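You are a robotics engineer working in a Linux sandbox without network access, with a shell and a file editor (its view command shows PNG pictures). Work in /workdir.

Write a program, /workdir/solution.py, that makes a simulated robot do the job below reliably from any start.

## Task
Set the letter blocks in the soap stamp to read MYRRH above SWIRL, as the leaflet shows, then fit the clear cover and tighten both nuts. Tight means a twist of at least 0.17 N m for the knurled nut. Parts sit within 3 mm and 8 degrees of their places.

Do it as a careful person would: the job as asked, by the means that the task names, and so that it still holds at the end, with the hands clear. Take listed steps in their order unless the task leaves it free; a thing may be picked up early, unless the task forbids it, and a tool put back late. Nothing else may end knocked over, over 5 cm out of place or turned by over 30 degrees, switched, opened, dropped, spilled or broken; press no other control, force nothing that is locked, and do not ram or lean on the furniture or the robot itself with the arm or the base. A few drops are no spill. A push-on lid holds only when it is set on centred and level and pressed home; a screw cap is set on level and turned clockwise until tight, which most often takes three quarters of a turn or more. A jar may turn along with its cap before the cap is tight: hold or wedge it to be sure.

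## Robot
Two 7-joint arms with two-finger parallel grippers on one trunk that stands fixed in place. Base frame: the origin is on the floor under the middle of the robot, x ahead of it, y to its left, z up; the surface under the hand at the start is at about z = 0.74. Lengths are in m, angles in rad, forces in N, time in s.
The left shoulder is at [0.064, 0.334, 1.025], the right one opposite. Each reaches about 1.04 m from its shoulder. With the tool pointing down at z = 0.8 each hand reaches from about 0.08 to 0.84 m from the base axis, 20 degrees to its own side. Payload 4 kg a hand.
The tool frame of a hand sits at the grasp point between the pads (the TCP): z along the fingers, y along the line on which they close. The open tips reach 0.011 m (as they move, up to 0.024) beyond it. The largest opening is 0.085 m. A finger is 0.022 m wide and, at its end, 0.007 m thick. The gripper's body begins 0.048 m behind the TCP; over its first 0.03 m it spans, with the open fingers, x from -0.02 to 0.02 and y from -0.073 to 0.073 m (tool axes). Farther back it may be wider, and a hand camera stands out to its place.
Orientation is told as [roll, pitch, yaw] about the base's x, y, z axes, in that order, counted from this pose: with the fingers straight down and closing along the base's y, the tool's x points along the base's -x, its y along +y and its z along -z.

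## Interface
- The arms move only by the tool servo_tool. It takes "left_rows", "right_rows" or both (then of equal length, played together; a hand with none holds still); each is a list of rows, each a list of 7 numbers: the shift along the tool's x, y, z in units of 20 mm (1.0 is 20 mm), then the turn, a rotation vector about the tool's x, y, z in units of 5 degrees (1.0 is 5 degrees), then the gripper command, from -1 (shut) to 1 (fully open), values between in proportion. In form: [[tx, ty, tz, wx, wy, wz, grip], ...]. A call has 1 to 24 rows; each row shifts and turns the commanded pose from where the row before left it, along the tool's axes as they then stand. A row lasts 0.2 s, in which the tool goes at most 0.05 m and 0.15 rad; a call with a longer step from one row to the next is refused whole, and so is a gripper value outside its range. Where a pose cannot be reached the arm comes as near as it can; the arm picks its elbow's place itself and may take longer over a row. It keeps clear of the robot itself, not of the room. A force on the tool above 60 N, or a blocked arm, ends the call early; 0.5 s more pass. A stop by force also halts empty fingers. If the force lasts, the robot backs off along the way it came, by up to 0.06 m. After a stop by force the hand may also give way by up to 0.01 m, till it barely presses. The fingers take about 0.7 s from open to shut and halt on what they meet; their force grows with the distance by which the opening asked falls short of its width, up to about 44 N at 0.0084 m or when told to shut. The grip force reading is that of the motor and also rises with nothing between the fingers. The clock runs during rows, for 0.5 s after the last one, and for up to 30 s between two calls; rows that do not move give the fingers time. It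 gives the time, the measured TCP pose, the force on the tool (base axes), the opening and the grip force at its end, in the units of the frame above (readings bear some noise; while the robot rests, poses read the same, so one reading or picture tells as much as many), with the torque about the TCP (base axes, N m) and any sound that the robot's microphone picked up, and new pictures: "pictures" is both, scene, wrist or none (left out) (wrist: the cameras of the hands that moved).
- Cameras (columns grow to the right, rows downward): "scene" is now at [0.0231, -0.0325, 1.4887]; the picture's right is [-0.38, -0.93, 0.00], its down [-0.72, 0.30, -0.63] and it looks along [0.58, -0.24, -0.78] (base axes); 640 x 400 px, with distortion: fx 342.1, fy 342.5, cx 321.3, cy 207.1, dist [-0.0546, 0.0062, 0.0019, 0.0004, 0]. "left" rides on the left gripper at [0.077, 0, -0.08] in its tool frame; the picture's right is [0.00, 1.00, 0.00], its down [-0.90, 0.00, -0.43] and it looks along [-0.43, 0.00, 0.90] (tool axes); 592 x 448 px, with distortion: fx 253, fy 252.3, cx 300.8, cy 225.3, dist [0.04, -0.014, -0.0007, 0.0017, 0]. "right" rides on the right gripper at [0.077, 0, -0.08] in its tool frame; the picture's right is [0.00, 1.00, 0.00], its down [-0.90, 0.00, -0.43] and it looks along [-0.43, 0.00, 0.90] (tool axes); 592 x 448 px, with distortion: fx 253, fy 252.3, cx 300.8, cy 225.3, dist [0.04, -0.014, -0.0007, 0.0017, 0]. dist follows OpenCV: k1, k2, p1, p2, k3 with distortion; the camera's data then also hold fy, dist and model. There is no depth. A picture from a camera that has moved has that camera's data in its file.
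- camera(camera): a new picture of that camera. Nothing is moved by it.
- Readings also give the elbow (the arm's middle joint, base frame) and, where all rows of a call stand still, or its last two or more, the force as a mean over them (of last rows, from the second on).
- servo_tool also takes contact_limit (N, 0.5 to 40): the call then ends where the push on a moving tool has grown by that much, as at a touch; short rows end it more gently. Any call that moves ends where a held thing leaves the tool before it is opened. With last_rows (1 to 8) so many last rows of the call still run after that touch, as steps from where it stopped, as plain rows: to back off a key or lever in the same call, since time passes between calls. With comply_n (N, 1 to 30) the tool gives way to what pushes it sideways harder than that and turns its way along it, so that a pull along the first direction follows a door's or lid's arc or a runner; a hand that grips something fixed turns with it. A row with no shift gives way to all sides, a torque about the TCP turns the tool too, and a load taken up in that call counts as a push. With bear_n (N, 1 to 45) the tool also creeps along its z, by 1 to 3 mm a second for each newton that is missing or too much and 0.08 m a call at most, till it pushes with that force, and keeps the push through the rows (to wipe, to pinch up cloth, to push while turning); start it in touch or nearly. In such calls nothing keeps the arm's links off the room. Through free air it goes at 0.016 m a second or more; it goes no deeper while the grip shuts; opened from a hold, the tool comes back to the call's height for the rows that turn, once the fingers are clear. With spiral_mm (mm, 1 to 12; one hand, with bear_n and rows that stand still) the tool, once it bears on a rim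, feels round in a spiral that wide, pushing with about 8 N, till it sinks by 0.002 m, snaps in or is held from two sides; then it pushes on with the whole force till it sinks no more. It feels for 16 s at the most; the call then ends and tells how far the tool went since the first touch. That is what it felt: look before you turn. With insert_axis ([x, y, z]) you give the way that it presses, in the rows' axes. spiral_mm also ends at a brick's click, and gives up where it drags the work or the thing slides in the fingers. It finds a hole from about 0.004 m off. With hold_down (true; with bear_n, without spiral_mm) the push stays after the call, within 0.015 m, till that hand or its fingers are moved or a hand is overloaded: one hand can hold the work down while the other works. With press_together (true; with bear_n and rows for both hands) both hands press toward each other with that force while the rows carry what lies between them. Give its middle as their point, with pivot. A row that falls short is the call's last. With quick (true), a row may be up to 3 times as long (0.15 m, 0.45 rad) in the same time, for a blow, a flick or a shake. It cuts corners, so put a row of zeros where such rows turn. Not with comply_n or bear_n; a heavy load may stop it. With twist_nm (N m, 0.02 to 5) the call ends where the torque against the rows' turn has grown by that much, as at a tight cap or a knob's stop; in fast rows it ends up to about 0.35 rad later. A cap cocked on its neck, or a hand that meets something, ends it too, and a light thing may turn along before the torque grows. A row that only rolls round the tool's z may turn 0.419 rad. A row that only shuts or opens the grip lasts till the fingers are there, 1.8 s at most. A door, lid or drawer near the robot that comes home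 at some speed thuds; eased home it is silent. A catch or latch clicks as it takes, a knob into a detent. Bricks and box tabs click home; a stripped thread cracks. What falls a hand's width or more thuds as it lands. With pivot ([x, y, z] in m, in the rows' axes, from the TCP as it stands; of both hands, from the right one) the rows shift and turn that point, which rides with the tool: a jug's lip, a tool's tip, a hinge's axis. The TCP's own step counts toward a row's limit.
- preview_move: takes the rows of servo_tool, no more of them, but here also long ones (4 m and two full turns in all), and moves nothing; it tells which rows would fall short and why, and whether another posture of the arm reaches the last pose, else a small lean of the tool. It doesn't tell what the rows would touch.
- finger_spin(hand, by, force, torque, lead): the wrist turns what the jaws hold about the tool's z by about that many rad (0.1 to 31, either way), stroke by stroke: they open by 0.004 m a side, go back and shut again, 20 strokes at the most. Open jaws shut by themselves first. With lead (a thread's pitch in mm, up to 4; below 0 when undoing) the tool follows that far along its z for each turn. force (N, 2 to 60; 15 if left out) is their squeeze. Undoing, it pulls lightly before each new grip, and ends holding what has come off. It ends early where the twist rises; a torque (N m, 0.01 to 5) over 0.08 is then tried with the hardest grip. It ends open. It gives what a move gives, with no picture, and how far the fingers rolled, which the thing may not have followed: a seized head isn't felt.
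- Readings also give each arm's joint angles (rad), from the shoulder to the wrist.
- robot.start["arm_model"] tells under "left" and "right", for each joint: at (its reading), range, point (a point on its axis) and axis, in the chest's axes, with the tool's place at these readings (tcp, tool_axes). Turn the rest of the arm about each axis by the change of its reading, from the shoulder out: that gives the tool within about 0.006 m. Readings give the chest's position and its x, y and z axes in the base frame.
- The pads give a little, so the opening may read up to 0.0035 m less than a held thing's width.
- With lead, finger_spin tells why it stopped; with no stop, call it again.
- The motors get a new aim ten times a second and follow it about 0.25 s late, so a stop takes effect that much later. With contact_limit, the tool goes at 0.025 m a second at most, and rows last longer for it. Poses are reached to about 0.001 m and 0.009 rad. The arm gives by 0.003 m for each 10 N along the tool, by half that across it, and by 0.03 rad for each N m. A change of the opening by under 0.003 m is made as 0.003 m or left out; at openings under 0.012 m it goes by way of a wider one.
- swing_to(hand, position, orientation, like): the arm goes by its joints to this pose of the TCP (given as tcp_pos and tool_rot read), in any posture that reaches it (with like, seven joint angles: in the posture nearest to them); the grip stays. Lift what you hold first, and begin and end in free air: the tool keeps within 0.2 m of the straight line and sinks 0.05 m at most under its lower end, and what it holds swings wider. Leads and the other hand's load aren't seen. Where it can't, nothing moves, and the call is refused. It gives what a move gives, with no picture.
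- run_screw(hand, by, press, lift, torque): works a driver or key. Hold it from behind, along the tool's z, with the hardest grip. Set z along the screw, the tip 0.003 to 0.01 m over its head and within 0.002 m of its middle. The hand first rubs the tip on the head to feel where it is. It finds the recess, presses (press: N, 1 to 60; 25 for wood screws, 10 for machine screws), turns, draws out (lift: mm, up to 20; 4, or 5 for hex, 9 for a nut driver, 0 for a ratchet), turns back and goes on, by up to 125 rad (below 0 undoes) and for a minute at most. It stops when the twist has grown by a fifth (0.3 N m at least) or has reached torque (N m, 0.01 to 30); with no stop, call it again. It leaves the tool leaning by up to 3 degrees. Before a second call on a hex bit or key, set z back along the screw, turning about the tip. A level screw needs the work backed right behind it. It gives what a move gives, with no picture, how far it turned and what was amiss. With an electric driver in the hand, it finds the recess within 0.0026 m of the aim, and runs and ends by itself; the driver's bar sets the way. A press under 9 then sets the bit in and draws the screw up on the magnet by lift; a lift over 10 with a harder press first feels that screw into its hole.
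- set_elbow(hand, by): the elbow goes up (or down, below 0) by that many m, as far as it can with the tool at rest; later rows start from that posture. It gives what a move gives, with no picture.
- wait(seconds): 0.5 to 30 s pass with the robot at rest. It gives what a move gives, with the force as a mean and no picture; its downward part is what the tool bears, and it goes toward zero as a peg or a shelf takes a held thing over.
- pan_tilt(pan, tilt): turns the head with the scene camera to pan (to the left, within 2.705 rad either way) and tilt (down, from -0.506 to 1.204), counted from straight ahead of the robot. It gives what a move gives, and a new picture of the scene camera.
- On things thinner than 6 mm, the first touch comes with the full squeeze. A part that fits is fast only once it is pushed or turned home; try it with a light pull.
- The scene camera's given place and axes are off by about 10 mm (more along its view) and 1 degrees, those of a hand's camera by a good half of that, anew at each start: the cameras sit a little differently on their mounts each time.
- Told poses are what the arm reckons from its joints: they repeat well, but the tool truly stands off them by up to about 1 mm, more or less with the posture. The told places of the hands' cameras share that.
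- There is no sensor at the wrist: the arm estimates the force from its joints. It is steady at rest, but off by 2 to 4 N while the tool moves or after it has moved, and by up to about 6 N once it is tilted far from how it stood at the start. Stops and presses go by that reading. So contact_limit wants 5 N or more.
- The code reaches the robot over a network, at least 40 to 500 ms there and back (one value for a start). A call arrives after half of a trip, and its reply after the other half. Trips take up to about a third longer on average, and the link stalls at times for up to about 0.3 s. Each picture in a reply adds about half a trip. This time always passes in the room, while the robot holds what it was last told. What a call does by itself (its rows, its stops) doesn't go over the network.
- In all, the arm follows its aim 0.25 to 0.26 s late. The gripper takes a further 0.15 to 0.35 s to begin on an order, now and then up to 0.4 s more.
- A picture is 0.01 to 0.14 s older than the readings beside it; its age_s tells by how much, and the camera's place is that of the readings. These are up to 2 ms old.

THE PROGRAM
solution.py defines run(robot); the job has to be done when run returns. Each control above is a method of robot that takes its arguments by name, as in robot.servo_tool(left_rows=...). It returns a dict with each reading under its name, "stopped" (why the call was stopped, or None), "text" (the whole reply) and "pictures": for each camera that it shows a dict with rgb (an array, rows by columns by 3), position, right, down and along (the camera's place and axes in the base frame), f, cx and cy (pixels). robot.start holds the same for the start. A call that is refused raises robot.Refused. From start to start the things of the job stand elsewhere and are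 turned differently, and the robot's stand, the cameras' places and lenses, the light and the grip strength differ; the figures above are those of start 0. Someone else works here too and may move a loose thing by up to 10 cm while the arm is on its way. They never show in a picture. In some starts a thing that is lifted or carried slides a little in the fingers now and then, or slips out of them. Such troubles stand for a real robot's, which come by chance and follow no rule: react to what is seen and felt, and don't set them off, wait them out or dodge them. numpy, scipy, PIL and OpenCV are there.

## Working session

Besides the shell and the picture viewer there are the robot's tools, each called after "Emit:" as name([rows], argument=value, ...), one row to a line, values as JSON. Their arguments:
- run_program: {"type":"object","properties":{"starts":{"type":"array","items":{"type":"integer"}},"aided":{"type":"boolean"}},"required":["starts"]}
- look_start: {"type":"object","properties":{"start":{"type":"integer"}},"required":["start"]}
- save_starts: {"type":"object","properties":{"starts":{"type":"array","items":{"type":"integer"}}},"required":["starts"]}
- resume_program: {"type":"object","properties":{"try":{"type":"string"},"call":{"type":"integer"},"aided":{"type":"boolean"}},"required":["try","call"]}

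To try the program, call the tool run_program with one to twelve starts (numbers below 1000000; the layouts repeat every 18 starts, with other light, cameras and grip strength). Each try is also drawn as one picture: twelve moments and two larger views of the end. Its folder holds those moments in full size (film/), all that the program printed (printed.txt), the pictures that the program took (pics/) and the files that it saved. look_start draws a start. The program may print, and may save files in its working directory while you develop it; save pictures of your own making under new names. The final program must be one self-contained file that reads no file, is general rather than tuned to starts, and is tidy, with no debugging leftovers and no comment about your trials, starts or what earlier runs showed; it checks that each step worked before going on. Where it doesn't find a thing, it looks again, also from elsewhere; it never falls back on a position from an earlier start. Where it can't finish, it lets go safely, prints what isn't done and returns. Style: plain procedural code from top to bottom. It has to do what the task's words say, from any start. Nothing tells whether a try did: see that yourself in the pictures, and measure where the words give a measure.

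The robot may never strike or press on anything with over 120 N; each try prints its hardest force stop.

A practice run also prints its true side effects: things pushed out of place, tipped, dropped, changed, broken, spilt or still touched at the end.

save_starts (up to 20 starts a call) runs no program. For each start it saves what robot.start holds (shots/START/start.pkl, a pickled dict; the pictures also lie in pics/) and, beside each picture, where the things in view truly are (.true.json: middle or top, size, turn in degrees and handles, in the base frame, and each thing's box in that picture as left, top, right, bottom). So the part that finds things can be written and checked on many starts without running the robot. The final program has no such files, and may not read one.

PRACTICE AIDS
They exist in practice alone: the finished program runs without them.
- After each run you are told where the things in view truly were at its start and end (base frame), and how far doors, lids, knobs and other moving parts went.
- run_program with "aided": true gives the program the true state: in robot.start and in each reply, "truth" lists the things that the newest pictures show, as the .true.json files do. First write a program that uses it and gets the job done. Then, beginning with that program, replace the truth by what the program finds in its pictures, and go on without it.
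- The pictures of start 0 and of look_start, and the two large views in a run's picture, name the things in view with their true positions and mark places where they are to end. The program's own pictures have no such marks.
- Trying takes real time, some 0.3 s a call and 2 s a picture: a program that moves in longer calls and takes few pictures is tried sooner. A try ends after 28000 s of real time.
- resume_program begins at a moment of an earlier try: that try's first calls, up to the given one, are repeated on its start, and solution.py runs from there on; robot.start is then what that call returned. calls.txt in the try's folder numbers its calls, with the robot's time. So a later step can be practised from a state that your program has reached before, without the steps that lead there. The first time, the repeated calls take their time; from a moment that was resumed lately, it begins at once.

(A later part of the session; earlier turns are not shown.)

```bash
cd /workdir; cat src/p6.py
```

```text
# ---------------------------------------------------------------- moving about

def hand_solids(width):
    """Boxes, in the tool frame, that enclose the gripper and its camera."""
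    tip, inner = tip_reach(width), width / 2
    pad = box((-0.011, 0.011), (inner, inner + 0.008), (tip - 0.038, tip))
    return [pad, pad * [1, -1, 1],
            box((-0.016, 0.016), (-inner - 0.028, inner + 0.028), (-0.05, tip - 0.034)),
            box((-0.022, 0.022), (-0.075, 0.075), (-0.085, -0.04)),
            box((-0.056, 0.1), (-0.046, 0.046), (-0.12, -0.083))]


def box_distance(points, corners):
    outside = np.maximum(corners.min(0) - points, points - corners.max(0)).clip(0)
    return np.linalg.norm(outside, axis=1).min(initial=1.0)


def hand_clearance(place, width, points):
    """How far the gripper at this place stays from these points and from the leaflets."""
    solids, local = hand_solids(width), to_local(place, points)
    return min([box_distance(local, solid) for solid in solids]
               + [leaflet_clearance(to_base(place, np.vstack(solids))).min()])


def moving_solids(hand):
    """The gripper and its load, in the tool frame."""
    return hand_solids(opening(hand)) + (state.load.solids if state.load and hand == "right" else [])


def outline(place, hand="right"):
    return to_base(place, np.vstack(moving_solids(hand)))


def hovering(place, hand="right"):
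    """The place above this one at which the hand and its load are over all that stands on the table."""
    return raised(place, max(0.0, SAFE_HEIGHT - outline(place, hand)[:, 2].min()))


def rise(hand="right"):
    if hovering(state.aim[hand], hand)[0][2] > state.aim[hand][0][2] + 2 * MM:
        glide(hovering(state.aim[hand], hand), hand=hand)


def path_is_clear(hand, first, last):
    for angles in np.linspace(first, last, 14)[1:-1]:
        corners = outline(forward_kinematics(hand, angles)[0], hand)
        if corners[:, 2].min() < SAFE_HEIGHT - 4 * MM or leaflet_clearance(corners).min() < 0.012:
            return False
    return True


def travel(place, hand="right", then=()):
    """Takes the tool over the table to a place, in a posture that also suits the places that follow."""
    angles = find_posture(hand, [place, *then])
    if angles is None or leaflet_clearance(outline(place, hand)).min() < 5 * MM:
        return False
    rise(hand)
    if not path_is_clear(hand, joints(hand), angles):
        detour = find_posture(hand, [(np.array([0.5, shoulder(hand)[1], 0.96]), tool_frame(math.pi))])
        detour[6] = (joints(hand)[6] + angles[6]) / 2
        swing(hand, forward_kinematics(hand, detour)[0], detour)
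    return swing(hand, place, angles)


def park(hand):
    travel((np.array([0.38, 0.3 if hand == "left" else -0.42, 1.03]), tool_frame(math.pi)), hand)


# ---------------------------------------------------------------- carrying

def cheapest_way(costs, start, goal):
    """The cells, as row and column, from start to goal along which the costs add up to the least."""
    diagonal = np.array([[0.4, 0, 0.4], [0, 0, 0], [0.4, 0, 0.4]])
    to_go = np.full(costs.shape, np.inf)
    to_go[goal] = 0
    for _ in range(sum(costs.shape)):
        to_go = np.minimum(to_go, grey_erosion(to_go, structure=-diagonal, mode="nearest") + costs)
    to_go, way = np.pad(to_go, 1, constant_values=np.inf), [start]
    while way[-1] != goal:
        row, column = way[-1]
        down, across = divmod((to_go[row:row + 3, column:column + 3] + diagonal).argmin(), 3)
        way.append((row + down - 1, column + across - 1))
    return way


def way_over_table(heights, start, goal):
    """Points from start to goal that keep, where they can, to bare table within easy reach."""
    spots = MAP[::4, ::4]
    radius = round(np.abs(corners_of(state.load.thing)[:, 1]).max() / MAP_CELL) + 4
    beneath = cv2.dilate(heights, cv2.getStructuringElement(cv2.MORPH_ELLIPSE, (2 * radius + 1,) * 2))[::4, ::4]
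    x, y = spots[..., 0], spots[..., 1]
    outlying = (x > 0.66) | (y > -0.02) | (np.linalg.norm((spots - shoulder("right"))[..., :2], axis=2) > 0.62)
    costs = (1 + 3 * outlying + 9 * ((x < 0.34) | (y < -0.72))
             + 3 * (beneath > 0) + 4 * (beneath > TABLE + BLOCK_HEIGHT + 2 * MM))
    first, last = (tuple(np.clip(map_cells(point)[::-1] // 4, 0, np.array(costs.shape) - 1)) for point in (start, goal))
    way = [spots[cell][:2] for cell in cheapest_way(costs, first, last)]
    return np.vstack([start[:2], gaussian_filter1d(way, 1.5, axis=0, mode="nearest")[2:-2], goal[:2]])


def least_height(tool, heights):
    """The height at which the tool, otherwise placed so, has the hand and its load just on these heights."""
    lifts = []
    for solid in moving_solids("right"):
        corners, footprint = to_base(tool, solid), np.zeros(heights.shape, np.uint8)
        cv2.fillConvexPoly(footprint, cv2.convexHull(map_cells(corners)), 1)
        lifts.append(heights[footprint > 0].max(initial=TABLE) - corners[:, 2].min())
    return tool[0][2] + max(lifts)


def low_way(goal, angles):
    """Tool places that take the load to just over its goal, no higher than they must be, ending in this posture."""
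    start, offset = state.aim["right"], state.load.hold[0]
    heights = height_map(state.load.thing, SPARE_TOP)
    way = way_over_table(heights, to_base(start, offset), to_base(goal, offset))

    # The tool turns the way round that its joints allow, on the part of the way that is far from the leaflets.
    between = [forward_kinematics("right", q)[0][1] for q in np.linspace(joints("right"), angles, 12)]
    bearings = np.unwrap([yaw_and_lean(rotation) for rotation in (start[1], *between, goal[1])], axis=0)
    shares = np.r_[0, np.cumsum((np.maximum(way[1:, 0], way[:-1, 0]) < 0.65) + 1e-3)]
    stages = np.c_[way, bearings[0] + np.outer(shares / shares[-1], bearings[-1] - bearings[0])]
    along = np.r_[0, np.cumsum(np.linalg.norm(np.diff(stages, axis=0) * [1, 1, 0.12, 0.12], axis=1) + 1e-9)]
    even = np.linspace(0, along[-1], math.ceil(along[-1] / 0.014) + 1)
    tools = []
    for x, y, yaw, lean in zip(*(np.interp(even, along, column) for column in stages.T)):
        tools.append((np.array([x, y, TABLE]) - tool_frame(yaw, lean) @ offset, tool_frame(yaw, lean)))

    # Low things may have been overlooked while blocks are still about, and to the left of the work area.
    bare = np.where((MAP[..., 1] > -0.02) | (state.load.thing.kind == "block"), TABLE + 0.021, TABLE + 0.007)
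    heights = np.maximum(cv2.dilate(heights, np.ones((7, 7), np.uint8)) + 0.012, bare)
    needed = np.array([least_height(tool, heights) for tool in tools])
    needed[-1] = max(needed[-1], goal[0][2] + 5 * MM)
    ramps = needed - 1.5 * (np.abs(even[:, None] - even) - 0.014).clip(0)
    return [(np.r_[tool[0][:2], z], tool[1]) for tool, z in zip(tools, ramps.max(1))]


def carry(goal):
    """Takes the load to just over this place of the tool, low down so that it cannot fall far. True if it got there."""
    angles = find_posture("right", [raised(goal, 0.065), goal])
    if angles is None:
        return False
    way = low_way(goal, angles)
    if (all(leaflet_clearance(outline(place)).min() > 3 * MM for place in way)
            and all(find_posture("right", way[i:i + 4:3]) is not None for i in range(0, len(way), 3))):
        glide(*way, way[-1], way[-1], step=0.026)
        distance, angle = apart(tool_place(), way[-1])
        log("carried", len(way), ((tool_place()[0] - way[-1][0]) / MM).round(1), round(angle, 3), "z", round(max(p[0][2] for p in way), 3), way[-1][0][2].round(3), (joints("right") - angles).round(1))
        if distance < 2 * MM and angle < 0.03:
            return True
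    log("high carry")
    return travel(hovering(goal), then=[goal])


# ---------------------------------------------------------------- taking things and putting them down

def grip_spot(thing):
    """Where a thing is pinched, its extent along its x and y there, and the level that the tips stay over."""
    if thing.rest != "upright":
        low, high = corners_of(thing).min(0), corners_of(thing).max(0)
        return [(low[0] + high[0]) / 2, 0, 0], (high - low)[:2], low[2]
    return {"block": ([0, 0, -5.5 * MM], (HEAD_LENGTH, HEAD_WIDTH), -BLOCK_HEIGHT),
            "nut": ([0, 0, -5.5 * MM], (2 * NUT_RADIUS, 2 * NUT_RADIUS), -NUT_HEIGHT),
            "cover": ([0, 0, 11.5 * MM], (HANDLE_LENGTH, HANDLE_WIDTH), 0.0),
            "body": ([0, 0, -4 * MM], (BODY_LENGTH, BODY_WIDTH), -BODY_HEIGHT)}[thing.kind]


def make_grasp(thing, turn, lean, shift=0.0):
    """The grasp with the tool turned so against the thing, and shifted along the thing's x."""
    spot, extent, floor = grip_spot(thing)
    width = extent[1] if abs(math.sin(turn)) < 0.5 else extent[0]
    rotation = tool_frame(turn, lean)
    tip = np.array(spot) + [shift, 0, 0] + 5.5 * MM * rotation[:, 2]
    tip[2] = max(tip[2], floor + 2.5 * MM + 11 * MM * abs(math.sin(lean)))
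    tool = within(thing.place, drawn_back((tip, rotation), tip_reach(width)))
    return SimpleNamespace(tool=tool, width=width, lean=lean, turn=turn, shift=shift,
                           opening=min(FULL_OPENING, width + (15 if width > 0.05 else 11) * MM))


def upright_grasps(thing):
    """The grasps with which a thing can be fitted. A block is taken off its middle, away from its neighbour."""
    if thing.kind == "nut":
        return [make_grasp(thing, turn, 0.0) for turn in np.arange(12) * math.pi / 6]
    shifts = {"block": [4 * MM], "body": [0.0, 0.012, -0.012, 0.024, -0.024]}.get(thing.kind, [0.0])
    return [make_grasp(thing, turn, 0.0, shift) for shift in shifts for turn in (0.0, math.pi)]


def watch_place(grasp):
    """The tool drawn back along the fingers, from where the camera has the thing in sight."""
    lowest = to_base(grasp.tool, np.vstack(hand_solids(grasp.opening)))[:, 2].min()
    return drawn_back(grasp.tool, max(0.06, (SAFE_HEIGHT - lowest) / math.cos(grasp.lean)))


def best_grasp(thing, grasps):
    """Of the grasps that have room and are in reach, the one with the most room and the least turning.

    When several tries in a row have missed, the next best ones get their turn.
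    """
    points = obstacles(thing.place[0], thing)
    for grasp in grasps:
        grasp.room = hand_clearance(grasp.tool, grasp.opening, points)
    ranked = sorted(grasps, key=lambda grasp: (-round(min(grasp.room, 8 * MM), 3), abs(grasp.shift),
                                               apart(grasp.tool, tool_place())[1]))
    usable = (grasp for grasp in ranked if grasp.room > 0.5 * MM
              and find_posture("right", [watch_place(grasp), grasp.tool, raised(grasp.tool, 0.07)]) is not None)
    choices = list(itertools.islice(usable, state.misses // 2 + 1))
    return choices[state.misses // 2 % len(choices)] if choices else None


def any_grasp(thing):
    """The least leaning grasp with which a thing can be brought to a better spot, or None."""
    count = 12 if thing.kind == "nut" and thing.rest == "upright" else 4 if thing.kind == "block" else 2
    for lean in (0.0, 0.2, 0.35, 0.5, 0.65, 0.8):
        grasp = best_grasp(thing, [make_grasp(thing, turn, lean) for turn in np.arange(count) * 2 * math.pi / count])
        if grasp:
            return grasp
    return None


def seen_again(thing, view):
    """The thing as this view shows it, turned like before if it has like sides; None if it is not there."""
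    if thing.kind == "body":
        return stamp() if refit_body(view) else None
    if thing.rest != "upright" and match_outline(view, thing, 4 * MM, [0]).score > 0.6:
        return thing
    forget(thing)
    for other in note(view):
        alike = (other.kind, other.letter, other.rest) == (thing.kind, thing.letter, thing.rest)
        if alike and flat_distance(other.place[0], thing.place[0]) < 0.02:
            if thing.kind == "cover" and other.place[1][:, 0] @ thing.place[1][:, 0] < 0:
                other.place = other.place[0], about_z(math.pi) @ other.place[1]
            return other
    state.lost_at = thing.place[0]
    return None


def take(thing, grasp):
    """Looks at the thing from close by and grips it. False if it is not where it was."""
    state.misses += 1
    rise()
    set_opening(grasp.opening)
    if not travel(watch_place(grasp), then=[grasp.tool, raised(grasp.tool, 0.07)]):
        raise Mishap("the hand did not get to the part")
    planned, thing = grasp, seen_again(thing, look())
    if thing is None:
        return False
    grasp = make_grasp(thing, planned.turn, planned.lean, planned.shift)
    distance, angle = apart(grasp.tool, planned.tool)
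    if distance > 0.012 or angle > 0.2:
        return False
    glide(drawn_back(grasp.tool, 0.025))
    state.lost_at = thing.place[0]
    forget(thing)
    if not glide(grasp.tool, step=0.005, contact_limit=8):
        if apart(tool_place(), grasp.tool)[0] > 5 * MM:
            raise Mishap("the fingers met something on their way down")
        glide(drawn_back(state.aim["right"], 1.5 * MM))
    at_grip = tool_place()
    set_opening(0.0)
    if abs(opening() - grasp.width) > 3.5 * MM:
        raise Mishap("the fingers did not close on the part as they should")
    hold = within(inverse(grasp.tool), thing.place)
    hold[0][[0, 2]] = to_local(at_grip, thing.place[0])[[0, 2]]
    pick_up(thing, hold)
    return True


def pick_up(thing, hold):
    """Notes that the fingers hold this thing, at this place of the tool frame."""
    state.load = SimpleNamespace(thing=thing, hold=hold, width=opening(), solids=solids_of(moved(thing, hold)))
    state.lost_at, state.misses = None, 0


def tool_for(place):
    """The tool's place that brings the load to this place."""
    return within(place, inverse(state.load.hold))


def release():
    width, state.load = state.load.width, None
    set_opening(width + 8 * MM)
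    rise()


def free_places(wanted, tipping):
    """Level places for the load, tipped so, that have room all round; those near the wanted spot first."""
    corners = corners_of(state.load.thing, tipping)
    spots = np.array(list(itertools.product(np.arange(0.385, 0.59, 0.02), np.arange(-0.56, -0.09, 0.02))))
    for spot in sorted(spots, key=lambda spot: flat_distance(spot, wanted)):
        points = obstacles(spot, state.load.thing)
        places = [level_place(*spot, TABLE - corners[:, 2].min(), yaw) for yaw in np.arange(12) * math.pi / 6]
        tools = [tool_for((place[0], place[1] @ tipping)) for place in places]
        for place, tool in sorted(zip(places, tools), key=lambda pair: apart(pair[1], tool_place())[1]):
            if (box_distance(to_local(place, points)[:, :2], corners[:, :2]) > 0.03
                    and hand_clearance(tool, state.load.width + 8 * MM, points) > 8 * MM):
                yield place, tool


def put_down(suits=lambda place: True, tipping=np.eye(3), wanted=None):
    """Sets the load, tipped so, on a free spot that suits, near the wanted one or else near by. Then looks at it."""
    thing = state.load.thing
    for place, tool in free_places(wanted or tool_place()[0], tipping):
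        if suits(place) and carry(tool):
            lowest = to_base(tool, np.vstack(hand_solids(opening())))[:, 2].min()
            glide(raised(tool, TABLE + MM - lowest), step=0.002, contact_limit=6)
            release()
            state.body = place if thing.kind == "body" else state.body
            state.lost_at = place[0]
            note(look_over(place[0]))
            return
    raise Mishap("there is no room to put the part down")


def bring_nearer(thing, suits):
    """Carries a thing, in whatever grasp reaches it, to a free spot that suits."""
    grasp = any_grasp(thing)
    if grasp is None:
        forget(thing)
        raise Mishap("a part cannot be reached")
    if take(thing, grasp):
        put_down(lambda place: suits(moved(thing, place)))


# ---------------------------------------------------------------- getting hold of parts, fallen ones too

def tipping_grasp(thing, least_room):
    """A steeply leaning grasp of a fallen part, whose closing line it can be tipped about; or None."""
    shift = {"top": 9 * MM, "cone": 0.0}.get(thing.rest, 7 * MM)
    grasp = best_grasp(thing, [make_grasp(thing, 0.0, math.radians(50), shift)])
    return grasp if grasp and grasp.room > least_room else None


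def raise_up(thing):
    """One step toward standing a fallen part up: tips it over, or lays it where there is room for that."""
    forget(thing)
    for seen in note(look_over(thing.place[0])):
        if seen.kind == thing.kind and seen.rest != "upright" and flat_distance(seen.place[0], thing.place[0]) < 0.025:
            grasp = tipping_grasp(seen, 4 * MM)
            if grasp is None:
                bring_nearer(seen, lambda laid: tipping_grasp(laid, 10 * MM))
            elif take(seen, grasp):
                put_down(tipping=about_y(-math.radians(min(90, RESTS[seen.kind][seen.rest][0]))))
            return


def rescue(kind, turn):
    """Pinches what looks like such a part where one was lost, however and wherever it lies, and sets it down."""
    for _ in range(2):
        view = look_over(state.lost_at)
        known = [solid for thing in state.things if thing.kind != "cover" and thing.rest == "upright"
                 for solid in solids_of(thing)] + (body_solids(state.body) if kind == "block" else [])
        found = [place for place in patches(view, MATERIAL[kind], SPARE_TOP, 0.8e-4, 1.5e-3, known)
                 if flat_distance(place[0], state.lost_at) < 0.09]
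        if not found:
            return
        point, axes = min(found, key=lambda place: flat_distance(place[0], state.lost_at))
        state.lost_at = point
    set_opening(0.036)
    for yaw in heading(axes[:, 0]) + turn + np.array([0, math.pi]):
        tool = np.r_[point[:2], TABLE + tip_reach(opening())], tool_frame(yaw)
        if travel(raised(tool, 0.1), then=[tool]):
            glide(tool, step=0.005, contact_limit=6)
            glide(raised(state.aim["right"], 4 * MM))
            set_opening(0.0)
            if opening() < 8 * MM:
                set_opening(0.036)
                return
            origin = tip_reach(opening()) * UP if kind == "cover" else (tip_reach(opening()) - 0.014) * UP
            pick_up(make_thing(kind, None), (origin, FINGERS_DOWN))
            glide(raised(state.aim["right"], 0.025), step=0.005)
            put_down()
            return


def gather(kind):
    """Sees to it that all parts of a kind that are still to be fitted are known, and stand upright on the table."""
    def fallen():
        return [thing for thing in state.things if thing.kind == kind and thing.rest != "upright"]

    for attempt in range(15):
        if not parts_missing(kind):
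            return
        if fallen():
            raise_up(max(fallen(), key=lambda thing: thing.score))
        elif attempt % 5 == 0 or state.lost_at is None:
            search(lambda: fallen() or not parts_missing(kind), state.body[0] if state.lost_at is None else state.lost_at)
        else:
            rescue(kind, (attempt % 5 - 1) * 3 * math.pi / 4)
    raise GiveUp(f"a {kind} was not found")


def fitting_grasp(thing, goals):
    """A grasp with which the thing can be brought straight to one of the goals, or None."""
    def leads_to(grasp, goal):
        tool = within(goal, within(inverse(thing.place), grasp.tool))
        return find_posture("right", [raised(tool, 0.065), tool]) is not None

    return best_grasp(thing, [grasp for grasp in upright_grasps(thing) if any(leads_to(grasp, goal) for goal in goals)])


def fetch(kind, letter, goals):
    """Gets such a part into the fingers, held so that it can go to one of the goals."""
    for _ in range(8):
        gather(kind)
        parts = [thing for thing in state.things if (thing.kind, thing.letter, thing.rest) == (kind, letter, "upright")]
        thing = min(parts, key=lambda thing: flat_distance(thing.place[0], state.body[0]))
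        grasp = fitting_grasp(thing, goals)
        if grasp is None:
            bring_nearer(thing, lambda laid: fitting_grasp(laid, goals))
        elif take(thing, grasp):
            return
    raise Mishap("the part could not be taken")
```

```bash
cd /workdir; cat src/p1.py
```

```text
"""Sets the soap stamp to MYRRH above SWIRL, fits the clear cover and tightens both nuts.

The right hand does the work and looks with its own camera; the left hand steadies the stamp.
Lengths are in metres and angles in radians, unless a name or comment says millimetres.
A place is a pair (origin, rotation matrix) in the base frame.
"""
import functools
import itertools
import math
from collections import Counter
from types import SimpleNamespace

import cv2
import numpy as np
from scipy.ndimage import gaussian_filter1d, grey_erosion, map_coordinates
from scipy.optimize import least_squares
from scipy.spatial.transform import Rotation

MM = 0.001
UP = np.array([0.0, 0.0, 1.0])
TEXT = "MYRRHSWIRL"
TABLE, RACK_TOP, SPARE_TOP, SAFE_HEIGHT = 0.74, 0.756, 0.774, 0.81

# The stamp body: origin in the middle of its top face, x along the lines of text.
BODY_LENGTH, BODY_WIDTH, BODY_HEIGHT = 144 * MM, 70 * MM, 18 * MM
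SOCKET_LENGTH, SOCKET_WIDTH = 12.4 * MM, 14.4 * MM
SOCKETS = np.array([[(i % 5 - 2) * 16.5, 18 if i < 5 else -18, 0] for i in range(10)]) * MM
STUDS = np.array([[-58, 0, 0], [58, 0, 0]]) * MM
COLLAR_HEIGHT, STUD_HEIGHT = 16 * MM, 37 * MM
COVER_SEAT, NUT_START, NUT_SEAT = 23 * MM, 46.5 * MM, 41 * MM

# A letter block: origin in the middle of its lettered top, x along the line of text.
HEAD_LENGTH, HEAD_WIDTH, HEAD_HEIGHT, BLOCK_HEIGHT = 15 * MM, 18 * MM, 16 * MM, 28.5 * MM
SHANK_LENGTH, SHANK_WIDTH, SHANK_END = 11 * MM, 13 * MM, 27 * MM

# The letters on the blocks, spares included, each as one stroke of a pen (millimetres).
STROKES = {
    "A": [(-3.0, -2.4), (0.1, 5.0), (3.2, -2.4), (2.1, -0.3), (-2.1, -0.3)],
    "E": [(2.8, 4.6), (-2.2, 4.6), (-2.2, 1.3), (2.4, 1.3), (-2.2, 1.3), (-2.2, -2.2), (3.0, -2.2)],
    "H": [(-2.7, 4.6), (-2.7, -2.3), (-2.7, 1.3), (2.7, 1.3), (2.7, 4.6), (2.7, -2.3)],
    "I": [(0.0, 4.5), (0.0, -2.3)],
    "L": [(-2.0, 4.5), (-2.0, -2.3), (2.5, -2.3)],
    "M": [(-3.5, -2.4), (-3.2, 4.8), (0.0, -2.1), (3.2, 4.8), (3.5, -2.4)],
    "N": [(-2.7, -2.3), (-2.7, 4.7), (2.7, -2.5), (2.7, 4.6)],
    "O": [(-1.4, 4.5), (1.4, 4.5), (3.2, 2.8), (3.2, -0.6), (1.3, -2.4), (-1.3, -2.4), (-3.2, -0.6),
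          (-3.2, 2.8), (-1.4, 4.5)],
    "R": [(-2.6, -2.4), (-2.6, 4.5), (1.2, 4.5), (2.7, 3.6), (2.9, 2.1), (1.3, 0.7), (-2.6, 0.7),
          (0.5, 0.7), (2.9, -2.5)],
    "S": [(2.3, 4.0), (1.0, 4.7), (-1.3, 4.7), (-2.7, 3.6), (-2.2, 2.0), (2.3, 0.7), (2.7, -1.0),
          (1.3, -2.3), (-1.4, -2.3), (-2.9, -1.2)],
    "T": [(-2.7, 4.5), (2.7, 4.5), (0.0, 4.5), (0.0, -2.4)],
    "U": [(-2.7, 4.5), (-2.7, -1.1), (-1.2, -2.3), (1.2, -2.3), (2.7, -1.1), (2.7, 4.5)],
    "W": [(-4.7, 4.7), (-2.5, -2.6), (0.0, 4.8), (2.5, -2.6), (4.7, 4.7)],
    "Y": [(-2.7, 4.7), (0.0, 0.5), (0.0, -2.3), (0.0, 0.5), (2.7, 4.7)]}
BAR_OFFSET = 6.7 * MM

# The cover: origin in the middle of the plate's top face, x along its length.
COVER_LENGTH, COVER_WIDTH, COVER_THICKNESS = 144 * MM, 66 * MM, 6 * MM
HANDLE_LENGTH, HANDLE_WIDTH, HANDLE_HEIGHT = 38 * MM, 12 * MM, 24 * MM

# A nut: origin in the middle of its top face.
NUT_RADIUS, BOSS_RADIUS, BORE_RADIUS = 12.3 * MM, 7.5 * MM, 3 * MM
NUT_HEIGHT, KNURL_HEIGHT = 16 * MM, 11 * MM
NUT_PITCH, NUT_TORQUE = 1 * MM, 0.17

# The ways in which a fallen part can rest: how far its top leans toward x, and its turn about its own axis (degrees).
RESTS = {"block": {"face": (90, 90), "side": (90, 0), "top": (180, 0)},
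         "nut": {"cone": (46, 0), "rim": (90, 0), "top": (180, 0)},
         "cover": {}}
MATERIAL = {"block": "cream", "nut": "dark", "cover": "wood"}

LEAFLET_LEAN = math.radians(30)

FINGERS_DOWN = np.diag([-1.0, 1.0, -1.0])
CAMERA_MOUNT = [0.077, 0, -0.08]
FULL_OPENING, SPIN_SWEEP = 0.085, 2.5
UPPER_ARM, FOREARM, WRIST_TO_TCP = 0.4208, 0.3143, 0.3095

state = SimpleNamespace()


class Mishap(Exception):
    """A step went wrong and has to be begun again."""


class GiveUp(Exception):
    """The job cannot be finished."""


# ---------------------------------------------------------------- geometry

def about_z(angle):
    return Rotation.from_rotvec(angle * UP).as_matrix()


def about_y(angle):
    return Rotation.from_rotvec([0, angle, 0]).as_matrix()


def wrap(angle):
    return (angle + math.pi) % (2 * math.pi) - math.pi


def heading(vector):
    return math.atan2(vector[1], vector[0])


def flat_distance(a, b):
    return math.hypot(a[0] - b[0], a[1] - b[1])


def turn_between(first, second):
    return Rotation.from_matrix(second @ first.T).as_rotvec()


def to_base(place, points):
    return place[0] + np.asarray(points) @ place[1].T


def to_local(place, points):
    return (np.asarray(points) - place[0]) @ place[1]


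def within(outer, inner):
    """A place given in the axes of the place outer, as a place in the base frame."""
    return to_base(outer, inner[0]), outer[1] @ inner[1]


def inverse(place):
    return -place[0] @ place[1], place[1].T


def apart(first, second):
    """The distance and the angle between two places."""
    return np.linalg.norm(first[0] - second[0]), np.linalg.norm(turn_between(first[1], second[1]))


def level_place(x, y, z, yaw):
    return np.array([x, y, z]), about_z(yaw)


def raised(place, height):
    return place[0] + height * UP, place[1]


def drawn_back(tool, distance):
    return tool[0] - distance * tool[1][:, 2], tool[1]


def tool_frame(yaw, lean=0.0):
    """Fingers down with the camera behind them as seen along yaw; a lean above 0 lifts the camera."""
    return about_z(yaw) @ about_y(lean) @ FINGERS_DOWN


def yaw_and_lean(rotation):
    """The inverse of tool_frame."""
    return heading(rotation[:, 1]) - math.pi / 2, math.atan2(rotation[2, 0], -rotation[2, 2])


def box(xs, ys, zs):
    return np.array(list(itertools.product(xs, ys, zs)), float)


def drum(radius, zs, sides=24):
    angles = np.arange(sides) * 2 * math.pi / sides
    return np.array([[radius * math.cos(a), radius * math.sin(a), z] for a in angles for z in zs])


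# ---------------------------------------------------------------- the arms

def height_error(hand="right"):
    """By how much the hand's position reads too high. This is known only for the right hand."""
    return UP * (state.errors[6] if hand == "right" else 0.0)


def tool_place(hand="right"):
    rotation = Rotation.from_euler("xyz", state.reading[hand + "_tool_rot"]).as_matrix()
    return state.reading[hand + "_tcp_pos"] - height_error(hand), rotation @ FINGERS_DOWN


def joints(hand):
    return np.array(state.reading[hand + "_joint angles"])


def opening(hand="right"):
    return state.reading[hand + "_width"]


def tip_reach(width):
    """How far the finger tips stand beyond the TCP at this opening."""
    return 0.0105 + math.sqrt(0.0571 ** 2 - (0.0376 - (FULL_OPENING - width) / 2) ** 2) - 0.0433


def shoulder(hand):
    return state.chest + state.arms[hand]["point"][1]


def forward_kinematics(hand, angles):
    """The tool's place, and a point on and the axis of each joint."""
    arm = state.arms[hand]
    turns = Rotation.from_rotvec(arm["axis"] * (angles - arm["at"])[:, None]).as_matrix()
    rotation, shift, points, axes = np.eye(3), state.chest, [], []
    for turn, point, axis in zip(turns, arm["point"], arm["axis"]):
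        points.append(shift + rotation @ point)
        axes.append(rotation @ axis)
        shift = shift + rotation @ (point - turn @ point)
        rotation = rotation @ turn
    place = shift + rotation @ arm["tcp"], rotation @ arm["tool_axes"].T
    return place, np.array(points), np.array(axes)


def inverse_kinematics(hand, place, swivel):
    """Elbow-up joint angles for the tool's place with joint 3 at swivel, or None."""
    wrist = place[0] - WRIST_TO_TCP * place[1][:, 2] - shoulder(hand)
    reach = np.linalg.norm(wrist)
    if not 0.24 < reach < UPPER_ARM + FOREARM - 0.008:
        return None
    bend = math.acos((reach ** 2 - UPPER_ARM ** 2 - FOREARM ** 2) / (2 * UPPER_ARM * FOREARM))
    tilt = math.acos(wrist[2] / reach) - math.atan2(FOREARM * math.sin(bend),
                                                    UPPER_ARM + FOREARM * math.cos(bend))
    azimuth = heading(wrist) if hand == "right" else -heading(wrist)
    angles = np.array([azimuth, tilt, 0, bend, 0, max(0.3, math.pi - tilt - bend), 0])
    reached, _, axes = forward_kinematics(hand, angles)
    angles[6] = turn_between(reached[1], place[1]) @ axes[6]
    for _ in range(40):
        reached, points, axes = forward_kinematics(hand, angles)
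        error = np.r_[place[0] - reached[0], turn_between(reached[1], place[1]), swivel - angles[2]]
        if np.abs(error).max() < 1e-4:
            return wrap(angles)
        jacobian = np.vstack([np.cross(axes, reached[0] - points).T, axes.T, np.eye(7)[2]])
        step = np.linalg.solve(jacobian.T @ jacobian + 1e-6 * np.eye(7), jacobian.T @ error)
        angles = angles + step * min(1.0, 0.4 / np.abs(step).max())
    return None


def posture_ok(hand, angles):
    """Within the joints' ranges, with the elbow up and not out toward the shelves at the side."""
    if angles is None:
        return False
    limits = state.arms[hand]["range"]
    margin = np.array([0.1, 0.1, 0.1, 0.06, 0.15, 0.1, 0.15])
    if (angles < limits[:, 0] + margin).any() or (angles > limits[:, 1] - margin).any():
        return False
    elbow = forward_kinematics(hand, angles)[1][3]
    return abs(elbow[1]) < 0.39 + 1.5 * max(0.0, elbow[0] - 0.3) and abs(angles[5]) > 0.15


def find_posture(hand, places):
    """Joint angles for the first of these places from which the others can be reached too."""
    for swivel in (0.3, 0.6, 0.0, 0.9, -0.3, 1.2):
        first = inverse_kinematics(hand, places[0], swivel)
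        if not posture_ok(hand, first):
            continue
        others = (inverse_kinematics(hand, place, swivel) for place in places[1:])
        if all(posture_ok(hand, q) and np.abs(q - first).max() < 1.0 for q in others):
            return first
    return None


def take_reading(reply):
    """Keeps the readings, and notices when the load has left the fingers."""
    state.reading = {**state.reading, **reply}
    if state.load and (opening() < state.load.width - 7 * MM or "left the" in (reply["stopped"] or "")):
        state.lost_at, state.load, state.aim["right"] = tool_place()[0], None, tool_place()
        raise Mishap("the part slipped out of the fingers")
    return reply


def servo(hand, rows, **options):
    rows = [[float(value) for value in row] for row in rows]
    return take_reading(state.robot.servo_tool(**{hand + "_rows": rows}, **options))


def still_row(hand):
    return [0, 0, 0, 0, 0, 0, state.grip[hand]]


def set_opening(width, hand="right"):
    state.grip[hand] = min(1.0, 2 * width / FULL_OPENING - 1)
    servo(hand, [still_row(hand)])


def rows_between(first, second, step):
    """The equal shifts and turns, each in the tool's own axes, that lead from one place to another."""
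    shift = to_local(first, second[0])
    turn = Rotation.from_matrix(first[1].T @ second[1]).as_rotvec()
    count = max(1, math.ceil(np.linalg.norm(shift) / step), math.ceil(np.linalg.norm(turn) / 0.13))
    turned = Rotation.from_rotvec(np.outer(np.arange(count) / count, turn)).as_matrix()
    return [[*(shift @ axes / count / 0.02), *(np.degrees(turn / count) / 5)] for axes in turned]


def glide(*places, hand="right", step=0.015, **options):
    """Moves the tool on straight lines through these places. True if it was not stopped."""
    rows = [row + [state.grip[hand]] for first, second in zip([state.aim[hand], *places], places)
            for row in rows_between(first, second, step)]
    for first in range(0, len(rows), 24):
        if servo(hand, rows[first:first + 24], **options)["stopped"]:
            state.aim[hand] = tool_place(hand)
            return False
    state.aim[hand] = places[-1]
    return True


def swing(hand, place, angles):
    """Goes by the joints to this place and posture. True if the tool got there."""
    orientation = Rotation.from_matrix(place[1] @ FINGERS_DOWN).as_euler("xyz")
    try:
        reply = state.robot.swing_to(hand=hand, position=(place[0] + height_error(hand)).tolist(),
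                                     orientation=orientation.tolist(), like=angles.tolist())
    except state.robot.Refused as refusal:
        log("swing refused:", refusal)
        return False
    take_reading(reply)
    arrived = np.linalg.norm(tool_place(hand)[0] - place[0]) < 0.004 and not reply["stopped"]
    state.aim[hand] = place if arrived else tool_place(hand)
    return arrived


def begin(robot):
    start = robot.start
    state.robot, state.reading = robot, dict(start)
    state.chest = np.array(start["chest position"])
    state.arms = {hand: {key: np.array(value, float) for key, value in arm.items()}
                  for hand, arm in start["arm_model"].items()}
    # The errors: the camera's shift and turn on its mount, and by how much the arm's heights read too high.
    state.errors, state.calibrated, state.camera_offsets = np.zeros(7), False, []
    state.aim = {hand: tool_place(hand) for hand in ("left", "right")}
    state.grip = {"left": 1.0, "right": 1.0}
    state.leaflets, state.things = [], []
    state.wood, state.racks = np.zeros((2, *MAP.shape[:2]), np.uint8)
    state.body, state.filled, state.covered, state.nutted = None, [], False, []
    state.load, state.lost_at, state.misses, state.looks_left = None, None, 0, 160
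```

```bash
cd /workdir; cat src/p5.py src/p7.py
```

```text
# ---------------------------------------------------------------- keeping track of the table

MAP_CELL = 2.5 * MM
MAP = plane_grid(0.36, 0.62, MAP_CELL) + [0.6, -0.3, RACK_TOP]


def stamp():
    return make_thing("body", state.body)


def on_stamp(point):
    return (np.abs(to_local(state.body, point)[:2]) < [BODY_LENGTH / 2, BODY_WIDTH / 2]).all()


def map_cells(points):
    """The column and the row of the map for each point."""
    return np.round((np.asarray(points) - MAP[0, 0])[..., :2] * [1, -1] / MAP_CELL).astype(np.int32)


def note_racks(view):
    """Adds the wood in this view to the map, and outlines the racks: the wood that is wide enough for one."""
    in_view = (in_picture(view, project(view, MAP)) & (rectify(view, hidden_mask(view), MAP) == 0)
               & (np.linalg.norm(MAP - view["position"], axis=2) < 1.5 * (view["position"][2] - RACK_TOP)))
    state.wood[in_view] = rectify(view, materials(view)["wood"], MAP)[in_view] > 0.5
    wide = cv2.morphologyEx(state.wood, cv2.MORPH_CLOSE, np.ones((7, 7), np.uint8))
    wide = cv2.dilate(cv2.erode(wide, np.ones((19, 19), np.uint8)), np.ones((17, 17), np.uint8))
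    state.racks = np.zeros_like(wide)
    for contour in cv2.findContours(wide, cv2.RETR_EXTERNAL, cv2.CHAIN_APPROX_SIMPLE)[0]:
        cv2.fillConvexPoly(state.racks, np.round(cv2.boxPoints(cv2.minAreaRect(contour))).astype(np.int32), 1)


def on_rack(point):
    return sample(state.racks, map_cells([point]))[0] > 0


def on_table(thing):
    return not on_stamp(thing.place[0]) and not on_rack(thing.place[0])


def behind_studs(view, point):
    """Whether the ray to this point passes the top of a stud, so that what it shows may be a nut on that."""
    crossing = on_level(view, project(view, point), state.body[0][2] + NUT_SEAT)
    return any(flat_distance(crossing, nut_place(state.body, end)[0]) < NUT_RADIUS for end in (0, 1))


def known_solids():
    return [solid for thing in state.things + [stamp()] for solid in solids_of(thing)]


def parts_missing(kind):
    """How many of the parts of this kind that are still to be fitted are not known to stand upright on the table."""
    wanted = {"block": [letter for slot, letter in enumerate(TEXT) if slot not in state.filled],
              "cover": [""] * (not state.covered), "nut": [""] * (len(STUDS) - len(state.nutted))}[kind]
    known = [thing.letter for thing in state.things if thing.kind == kind and thing.rest == "upright"]
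    return sum((Counter(wanted) - Counter(known)).values())


def note(view):
    """Brings the stamp's place, the racks and the loose things up to date. Gives the things in this view."""
    state.body = find_body([view]) or state.body
    if state.load:
        return []
    note_racks(view)
    found = find_upright_blocks(view) + find_nuts(view) + find_covers(view)
    for thing in found:
        if thing.letter not in TEXT and not on_stamp(thing.place[0]):
            top = on_level(view, project(view, thing.place[0]), SPARE_TOP)
            thing.kind, thing.place = "spare", (top, thing.place[1])
    found = [thing for thing in found
             if (thing.kind == "spare" or on_table(thing)) and not behind_studs(view, thing.place[0])]
    kept = [old for old in state.things if (old.rest == "upright" or not in_sight(view, old.place[0]))
            and all(flat_distance(old.place[0], new.place[0]) > 14 * MM for new in found)]
    state.things = found + [old for old in kept if old.kind == "spare" or on_table(old)]
    fallen = [thing for kind in ("block", "nut") if parts_missing(kind)
              for thing in find_fallen(view, kind, known_solids()) if on_table(thing)]
    state.things += fallen
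    return found + fallen


def forget(thing):
    state.things = [other for other in state.things if other is not thing]


def height_map(but, rack_height):
    """The height of all that stands on the table, but for one thing; 0 where the table is bare."""
    things = [thing for thing in state.things if thing is not but] + ([] if but.kind == "body" else [stamp()])
    heights = np.zeros(MAP.shape[:2], np.float32)
    for solid in sorted((solid for thing in things for solid in solids_of(thing)), key=lambda s: s[:, 2].max()):
        cv2.fillConvexPoly(heights, cv2.convexHull(map_cells(solid)), solid[:, 2].max())
    return np.maximum(heights, state.racks * np.float32(rack_height))


def obstacles(near, but):
    """Points on the tops of all that stands near this point, but for one thing."""
    heights = height_map(but, RACK_TOP)
    points = np.c_[MAP[heights > 0][:, :2], heights[heights > 0]]
    return points[np.linalg.norm(points[:, :2] - near[:2], axis=1) < 0.22]


def survey_places(wider):
    """Tool places from which the camera sees the whole work area, the far row last."""
    rows = [(0.44, 0.0, (-0.07, -0.32, -0.57)), (0.58, 0.0, (-0.59, -0.32, -0.05)), (0.72, 0.22, (-0.04, -0.32, -0.59))]
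    if wider:
        rows = [(0.33, 0.0, (-0.1, -0.45)), (0.46, 0.0, (-0.72, -0.45, -0.2, 0.07)),
                (0.62, 0.15, (0.07, -0.2, -0.45, -0.72)), (0.76, 0.5, (-0.68, -0.45, -0.2, 0.03))]
    return [(np.array([x, y, 0.92]), tool_frame(math.pi, lean)) for x, lean, ys in rows for y in ys]


def look_over(point):
    """A view with the camera right above this point, or as near to that as the hand gets."""
    toward = heading(shoulder("right") - point)
    for short, lean, turn in itertools.product((0.0, 0.07), (0.2, 0.45), (0.0, 0.8, -0.8)):
        rotation = tool_frame(toward + turn, lean)
        camera = np.r_[point[:2], TABLE + 0.21] + short * about_z(toward)[:, 0]
        if travel((camera - rotation @ CAMERA_MOUNT, rotation)):
            break
    return look()


def search(have_it, hint):
    """Looks at the spot hinted at, then over the whole table from two sets of places, until it is found."""
    note(look_over(hint))
    for wider in (False, True):
        for place in sorted(survey_places(wider), key=lambda place: flat_distance(place[0] + [0.05, 0, 0], hint)):
            if have_it():
                return True
            state.looks_left -= 1
            if state.looks_left < 0:
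                raise GiveUp("a part was not found, however often it was looked for")
            if travel(place):
                note(look())
    return have_it()


def find_stamp():
    before = state.body
    if not search(lambda: state.body is not before, before[0]):
        raise GiveUp("the stamp was not found again")


def refit_body(view):
    """Finds the stamp in this view, or else elsewhere. True if it is about where it was thought to be."""
    before = state.body
    body, share, edges = match_body(view, before, 8 * MM, range(-6, 7, 3))
    log("refit", round(share, 2), len(edges[0]), np.round(apart(body, before), 4))
    if share < 0.45:
        find_stamp()
        return False
    state.body = body
    distance, angle = apart(body, before)
    return distance < 5 * MM and angle < 0.08


def views_of_body():
    """Views of the stamp from several sides."""
    toward, views = heading(shoulder("right") - state.body[0]), []
    for turn, lean in ((1.6, 0), (0, 0), (0, 0.45), (-1.6, 0), (1.3, 0.35), (-1.3, 0.35), (0.8, 0.2), (-0.8, 0.2)):
        if len(views) < 5 and travel(drawn_back((state.body[0], tool_frame(toward + turn, lean)), 0.09 + 0.05 * lean)):
            views.append(look())
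    return views


def get_to_know_the_table():
    """Finds the leaflets and the stamp, calibrates the camera on the stamp, and notes all the loose things."""
    for wider in (False, True, False, True):
        views = [look() for place in survey_places(wider) if travel(place)]
        state.leaflets = state.leaflets or find_leaflets(views[-3:])
        state.body = find_body(views)
        if state.body and calibrate(views_of_body(), state.body):
            body, views = state.body, [aim_view(view, state.errors) for view in views]
            state.leaflets = find_leaflets(views[-3:]) or state.leaflets
            for view in views:
                note(view)
            state.body = body
            return
    raise GiveUp("the stamp body was not found")


# ---------------------------------------------------------------- the blocks and the cover

def bring_over(goals_on):
    """Brings the load over one of its goals on the stamp. Gives the tool's place for the load to be home."""
    for _ in range(4):
        tools = [tool_for(goal) for goal in goals_on(state.body)]
        order = sorted(range(len(tools)), key=lambda index: apart(tools[index], tool_place())[1])
        index = next((index for index in order if carry(tools[index])), None)
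        if index is None:
            raise Mishap("the stamp is out of reach")
        if refit_body(look()):
            return tool_for(goals_on(state.body)[index])
    raise Mishap("the stamp does not keep its place")


def lower_home(tool, entry):
    """Lowers the load by touch, and feels round if it lands on the rim at that height. True if it is home.

    A load that has slid down in the fingers is home a few millimetres early.
    """
    def height():
        return tool_place()[0][2] - tool[0][2]

    early = min(entry - 1.5 * MM, 9 * MM)
    if glide(raised(tool, entry + 8 * MM), step=0.006, contact_limit=8):
        log("above", ((tool_place()[0] - state.aim["right"][0]) / MM).round(1))
        glide(raised(tool, -4 * MM), step=0.002, contact_limit=6)
    log("down", ((tool_place()[0] - tool[0]) / MM).round(1), state.reading["right_wrist_force"])
    if early < height() < entry + 8 * MM:
        servo("right", [still_row("right")] * 4, bear_n=8, spiral_mm=3)
        state.aim["right"] = tool_place()
        log("spiral", ((tool_place()[0] - tool[0]) / MM).round(1))
    return height() < early


def block_is_set(view, slot):
    seat = seat_place(state.body, slot)
    block = read_block(view, seat)
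    log("check", slot, block and (block.letter, round(block.score, 2), (to_local(seat, block.place[0]) / MM).round(1)))
    return block and block.letter == TEXT[slot] and np.all(np.array(apart(block.place, seat)) < [1.7 * MM, 0.12])


def proofread(view, slots):
    """Strikes off those slots whose blocks show neither in this view nor in one from straight above."""
    for slot in slots:
        if not block_is_set(view, slot):
            view = look_over(seat_place(state.body, slot)[0])
            refit_body(view)
            if not block_is_set(view, slot):
                state.filled.remove(slot)
                state.lost_at = seat_place(state.body, slot)[0]
                raise Mishap(f"the block {TEXT[slot]} does not sit in its socket")


def set_block(slot):
    def goals_on(body):
        return [seat_place(body, slot)]

    fetch("block", TEXT[slot], goals_on(state.body))
    if not lower_home(bring_over(goals_on), BLOCK_HEIGHT - HEAD_HEIGHT):
        raise Mishap("the block did not go into its socket")
    release()
    state.filled.append(slot)
    glide(raised(state.aim["right"], 0.016))
    view = look()
    refit_body(view)
    proofread(view, [slot])


def fit_cover():
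    def goals_on(body):
        return [cover_place(body), cover_place((body[0], about_z(math.pi) @ body[1]))]

    view = look_over(state.body[0])
    refit_body(view)
    proofread(view, range(len(TEXT)))
    fetch("cover", "", goals_on(state.body))
    if not lower_home(bring_over(goals_on), STUD_HEIGHT - COLLAR_HEIGHT):
        raise Mishap("the cover did not go over the studs")
    release()
    state.covered = True
    glide(raised(state.aim["right"], 0.05))
    if not cover_is_on(look()) and not cover_is_on(look_over(state.body[0])):
        state.covered, state.lost_at = False, state.body[0]
        raise Mishap("the cover does not sit on the stamp")


def cover_is_on(view):
    refit_body(view)
    score, place = match_handle(view, cover_place(state.body), 6 * MM, [0])
    log("cover", round(score, 2), (to_local(cover_place(state.body), place[0]) / MM).round(1), apart(place, cover_place(state.body))[1].round(2))
    return score > 0.7 and apart(place, cover_place(state.body))[0] < 3.5 * MM


# ---------------------------------------------------------------- the nuts

def two_hand_plan(body, end):
    """The left tool's place at the other end and the right tool's yaw for the nut of this end, or None.

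    The hands have room for each other if the stamp lies across the table with this end to the right.
    """
    near, far = nut_place(body, end)[0], nut_place(body, 1 - end)[0]
    if abs(heading(far - near) - math.pi / 2) > 0.4 or far[0] > 0.53 or far[1] < -0.3:
        return None
    left = raised(make_grasp(moved(stamp(), body), math.pi * (1 - end), -0.6, STUDS[1 - end, 0]).tool, 2 * MM)
    if (hand_clearance(left, FULL_OPENING, obstacles(far, stamp())) < 5 * MM
            or find_posture("left", [drawn_back(left, 0.1), left]) is None):
        return None
    yaw = heading(far - near) - 0.6
    angles = find_posture("right", [(near + height * UP, tool_frame(yaw)) for height in (0.08, 0.015)])
    return (left, yaw) if angles is not None and -2.5 < angles[6] < 2.8 - SPIN_SWEEP else None


def move_stamp(end):
    """Lifts the stamp by its sides and lays it where both hands can work at this end."""
    for _ in range(4):
        if two_hand_plan(state.body, end):
            return
        grasp = best_grasp(stamp(), upright_grasps(stamp())) or any_grasp(stamp())
        if grasp is None:
            raise GiveUp("there is no room to take hold of the stamp")
        if take(stamp(), grasp):
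            put_down(lambda place: two_hand_plan(place, end), wanted=(0.385, -0.22))
    raise Mishap("the stamp did not get to where both hands can work at it")


def steady_stamp(left):
    """The left hand takes hold of the stamp's sides at this place of its tool."""
    if not (travel(drawn_back(left, 0.1), "left", then=[left]) and glide(drawn_back(left, 0.03), hand="left")
            and glide(left, hand="left", step=0.005, contact_limit=8)):
        raise Mishap("the left hand did not get to the stamp")
    set_opening(0.0, "left")
    log("left", opening("left"), state.reading["left_wrist_force"], state.reading["left_grasp_force"])
    if abs(opening("left") - BODY_WIDTH) > 3.5 * MM:
        raise Mishap("the left hand did not close on the stamp as it should")


def free_stamp():
    if state.aim["left"][0][2] < 0.95:
        set_opening(FULL_OPENING, "left")
        glide(drawn_back(state.aim["left"], 0.1), hand="left")
        park("left")


def spin(angle, torque):
    """Turns the nut with the fingers, clockwise if the angle is above 0. True if it ended at this torque."""
    reply = take_reading(state.robot.finger_spin(hand="right", by=angle, force=15, torque=torque,
                                                 lead=math.copysign(NUT_PITCH / MM, angle)))
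    state.aim["right"], state.grip["right"] = tool_place(), 2 * opening() / FULL_OPENING - 1
    log("spin", reply.get("fingers rolled"), reply["stopped"], tool_place()[0], joints("right")[6], opening())
    return "torque" in (reply["stopped"] or "")


def run_down(tool):
    """Spins the nut down, two turns at a time, from this place of the tool. True if it comes tight on the cover.

    A nut that is tight gets a harder twist on top, as far as the fingers' grip allows, and is then tried again.
    One that is tight after a few turns has jammed on the thread.
    """
    for turns in range(2, 14, 2):
        if spin(4 * math.pi, 1.1 * NUT_TORQUE):
            spin(0.5, 1.6 * NUT_TORQUE)
            if spin(0.5, 1.1 * NUT_TORQUE):
                return turns > 4
        if opening() < 2 * NUT_RADIUS:
            break
        glide(raised(tool, -min(turns * NUT_PITCH, NUT_START - NUT_SEAT)))
    return False


def unscrew():
    """Takes a nut that has not gone on well off its stud again, unless it has fallen off by itself."""
    for _ in range(8):
        if opening() < 2 * NUT_RADIUS - 3.5 * MM:
            return
        if opening() < 2 * NUT_RADIUS + 3.5 * MM:
            state.grip["right"], nut = -1.0, make_thing("nut", (np.zeros(3), np.eye(3)))
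            pick_up(nut, inverse(make_grasp(nut, 0.0, 0.0).tool))
            return
        spin(-4 * math.pi, 4 * NUT_TORQUE)
    raise GiveUp("a nut is stuck on its stud")


def tighten_nut():
    end = max((end for end in (0, 1) if end not in state.nutted), key=lambda end: -nut_place(state.body, end)[0][1])
    gather("nut")
    move_stamp(end)
    yaw = two_hand_plan(state.body, end)[1]

    def goals_on(body):
        return [(nut_place(body, end, NUT_START)[0], tool_frame(yaw) @ state.load.hold[1])]

    fetch("nut", "", [within(nut_place(state.body, end), level_place(0, 0, 0, turn)) for turn in range(6)])
    bring_over(goals_on)
    plan = two_hand_plan(state.body, end)
    if plan is None:
        raise Mishap("the stamp has been moved")
    steady_stamp(plan[0])
    if not refit_body(look()):
        raise Mishap("the stamp has moved")
    tool = tool_for(goals_on(state.body)[0])
    if not lower_home(tool, STUD_HEIGHT + NUT_HEIGHT - NUT_START):
        raise Mishap("the nut did not go onto the stud")
    state.load, state.lost_at = None, tool[0]
    if not run_down(tool):
        unscrew()
        raise Mishap("the nut did not come tight on the cover")
    state.nutted.append(end)
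    rise()
    free_stamp()


# ---------------------------------------------------------------- the job

def let_go():
    """Leaves both hands empty and raised."""
    free_stamp()
    if state.load:
        put_down()
    else:
        set_opening(max(opening() + 8 * MM, 0.03))
        rise()


def next_step():
    """The first thing that is still to do, and the function that does it; None if the job is done."""
    for slot, letter in enumerate(TEXT):
        if slot not in state.filled:
            return f"set {letter} in socket {slot + 1}", functools.partial(set_block, slot)
    if not state.covered:
        return "fit the cover", fit_cover
    if len(state.nutted) < len(STUDS):
        return f"tighten nut {len(state.nutted) + 1}", tighten_nut
    return None


def do_the_job():
    """Takes the steps in their order. After a mishap it clears up, looks again and goes on from what it sees."""
    tries, shaken = Counter(), False
    while next_step():
        name, step = next_step()
        tries[name] += 1
        if tries[name] > 8:
            raise GiveUp(f"it could not {name}")
        try:
            if shaken:
                let_go()
                if state.lost_at is not None:
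                    note(look_over(state.lost_at))
                find_stamp()
            shaken = False
            step()
        except (Mishap, state.robot.Refused) as mishap:
            print(f"Trying again to {name}: {mishap}.")
            shaken = True


def run(robot):
    begin(robot)
    try:
        park("left")
        get_to_know_the_table()
        do_the_job()
        print("Done: the stamp reads MYRRH above SWIRL, the cover is on and both nuts are tight.")
    except GiveUp as reason:
        print(f"Not done, as {reason}. Still to do: {next_step()[0]}, and the steps after it.")
        try:
            let_go()
        except Mishap as mishap:
            print(f"While letting go: {mishap}.")
    park("right")
```

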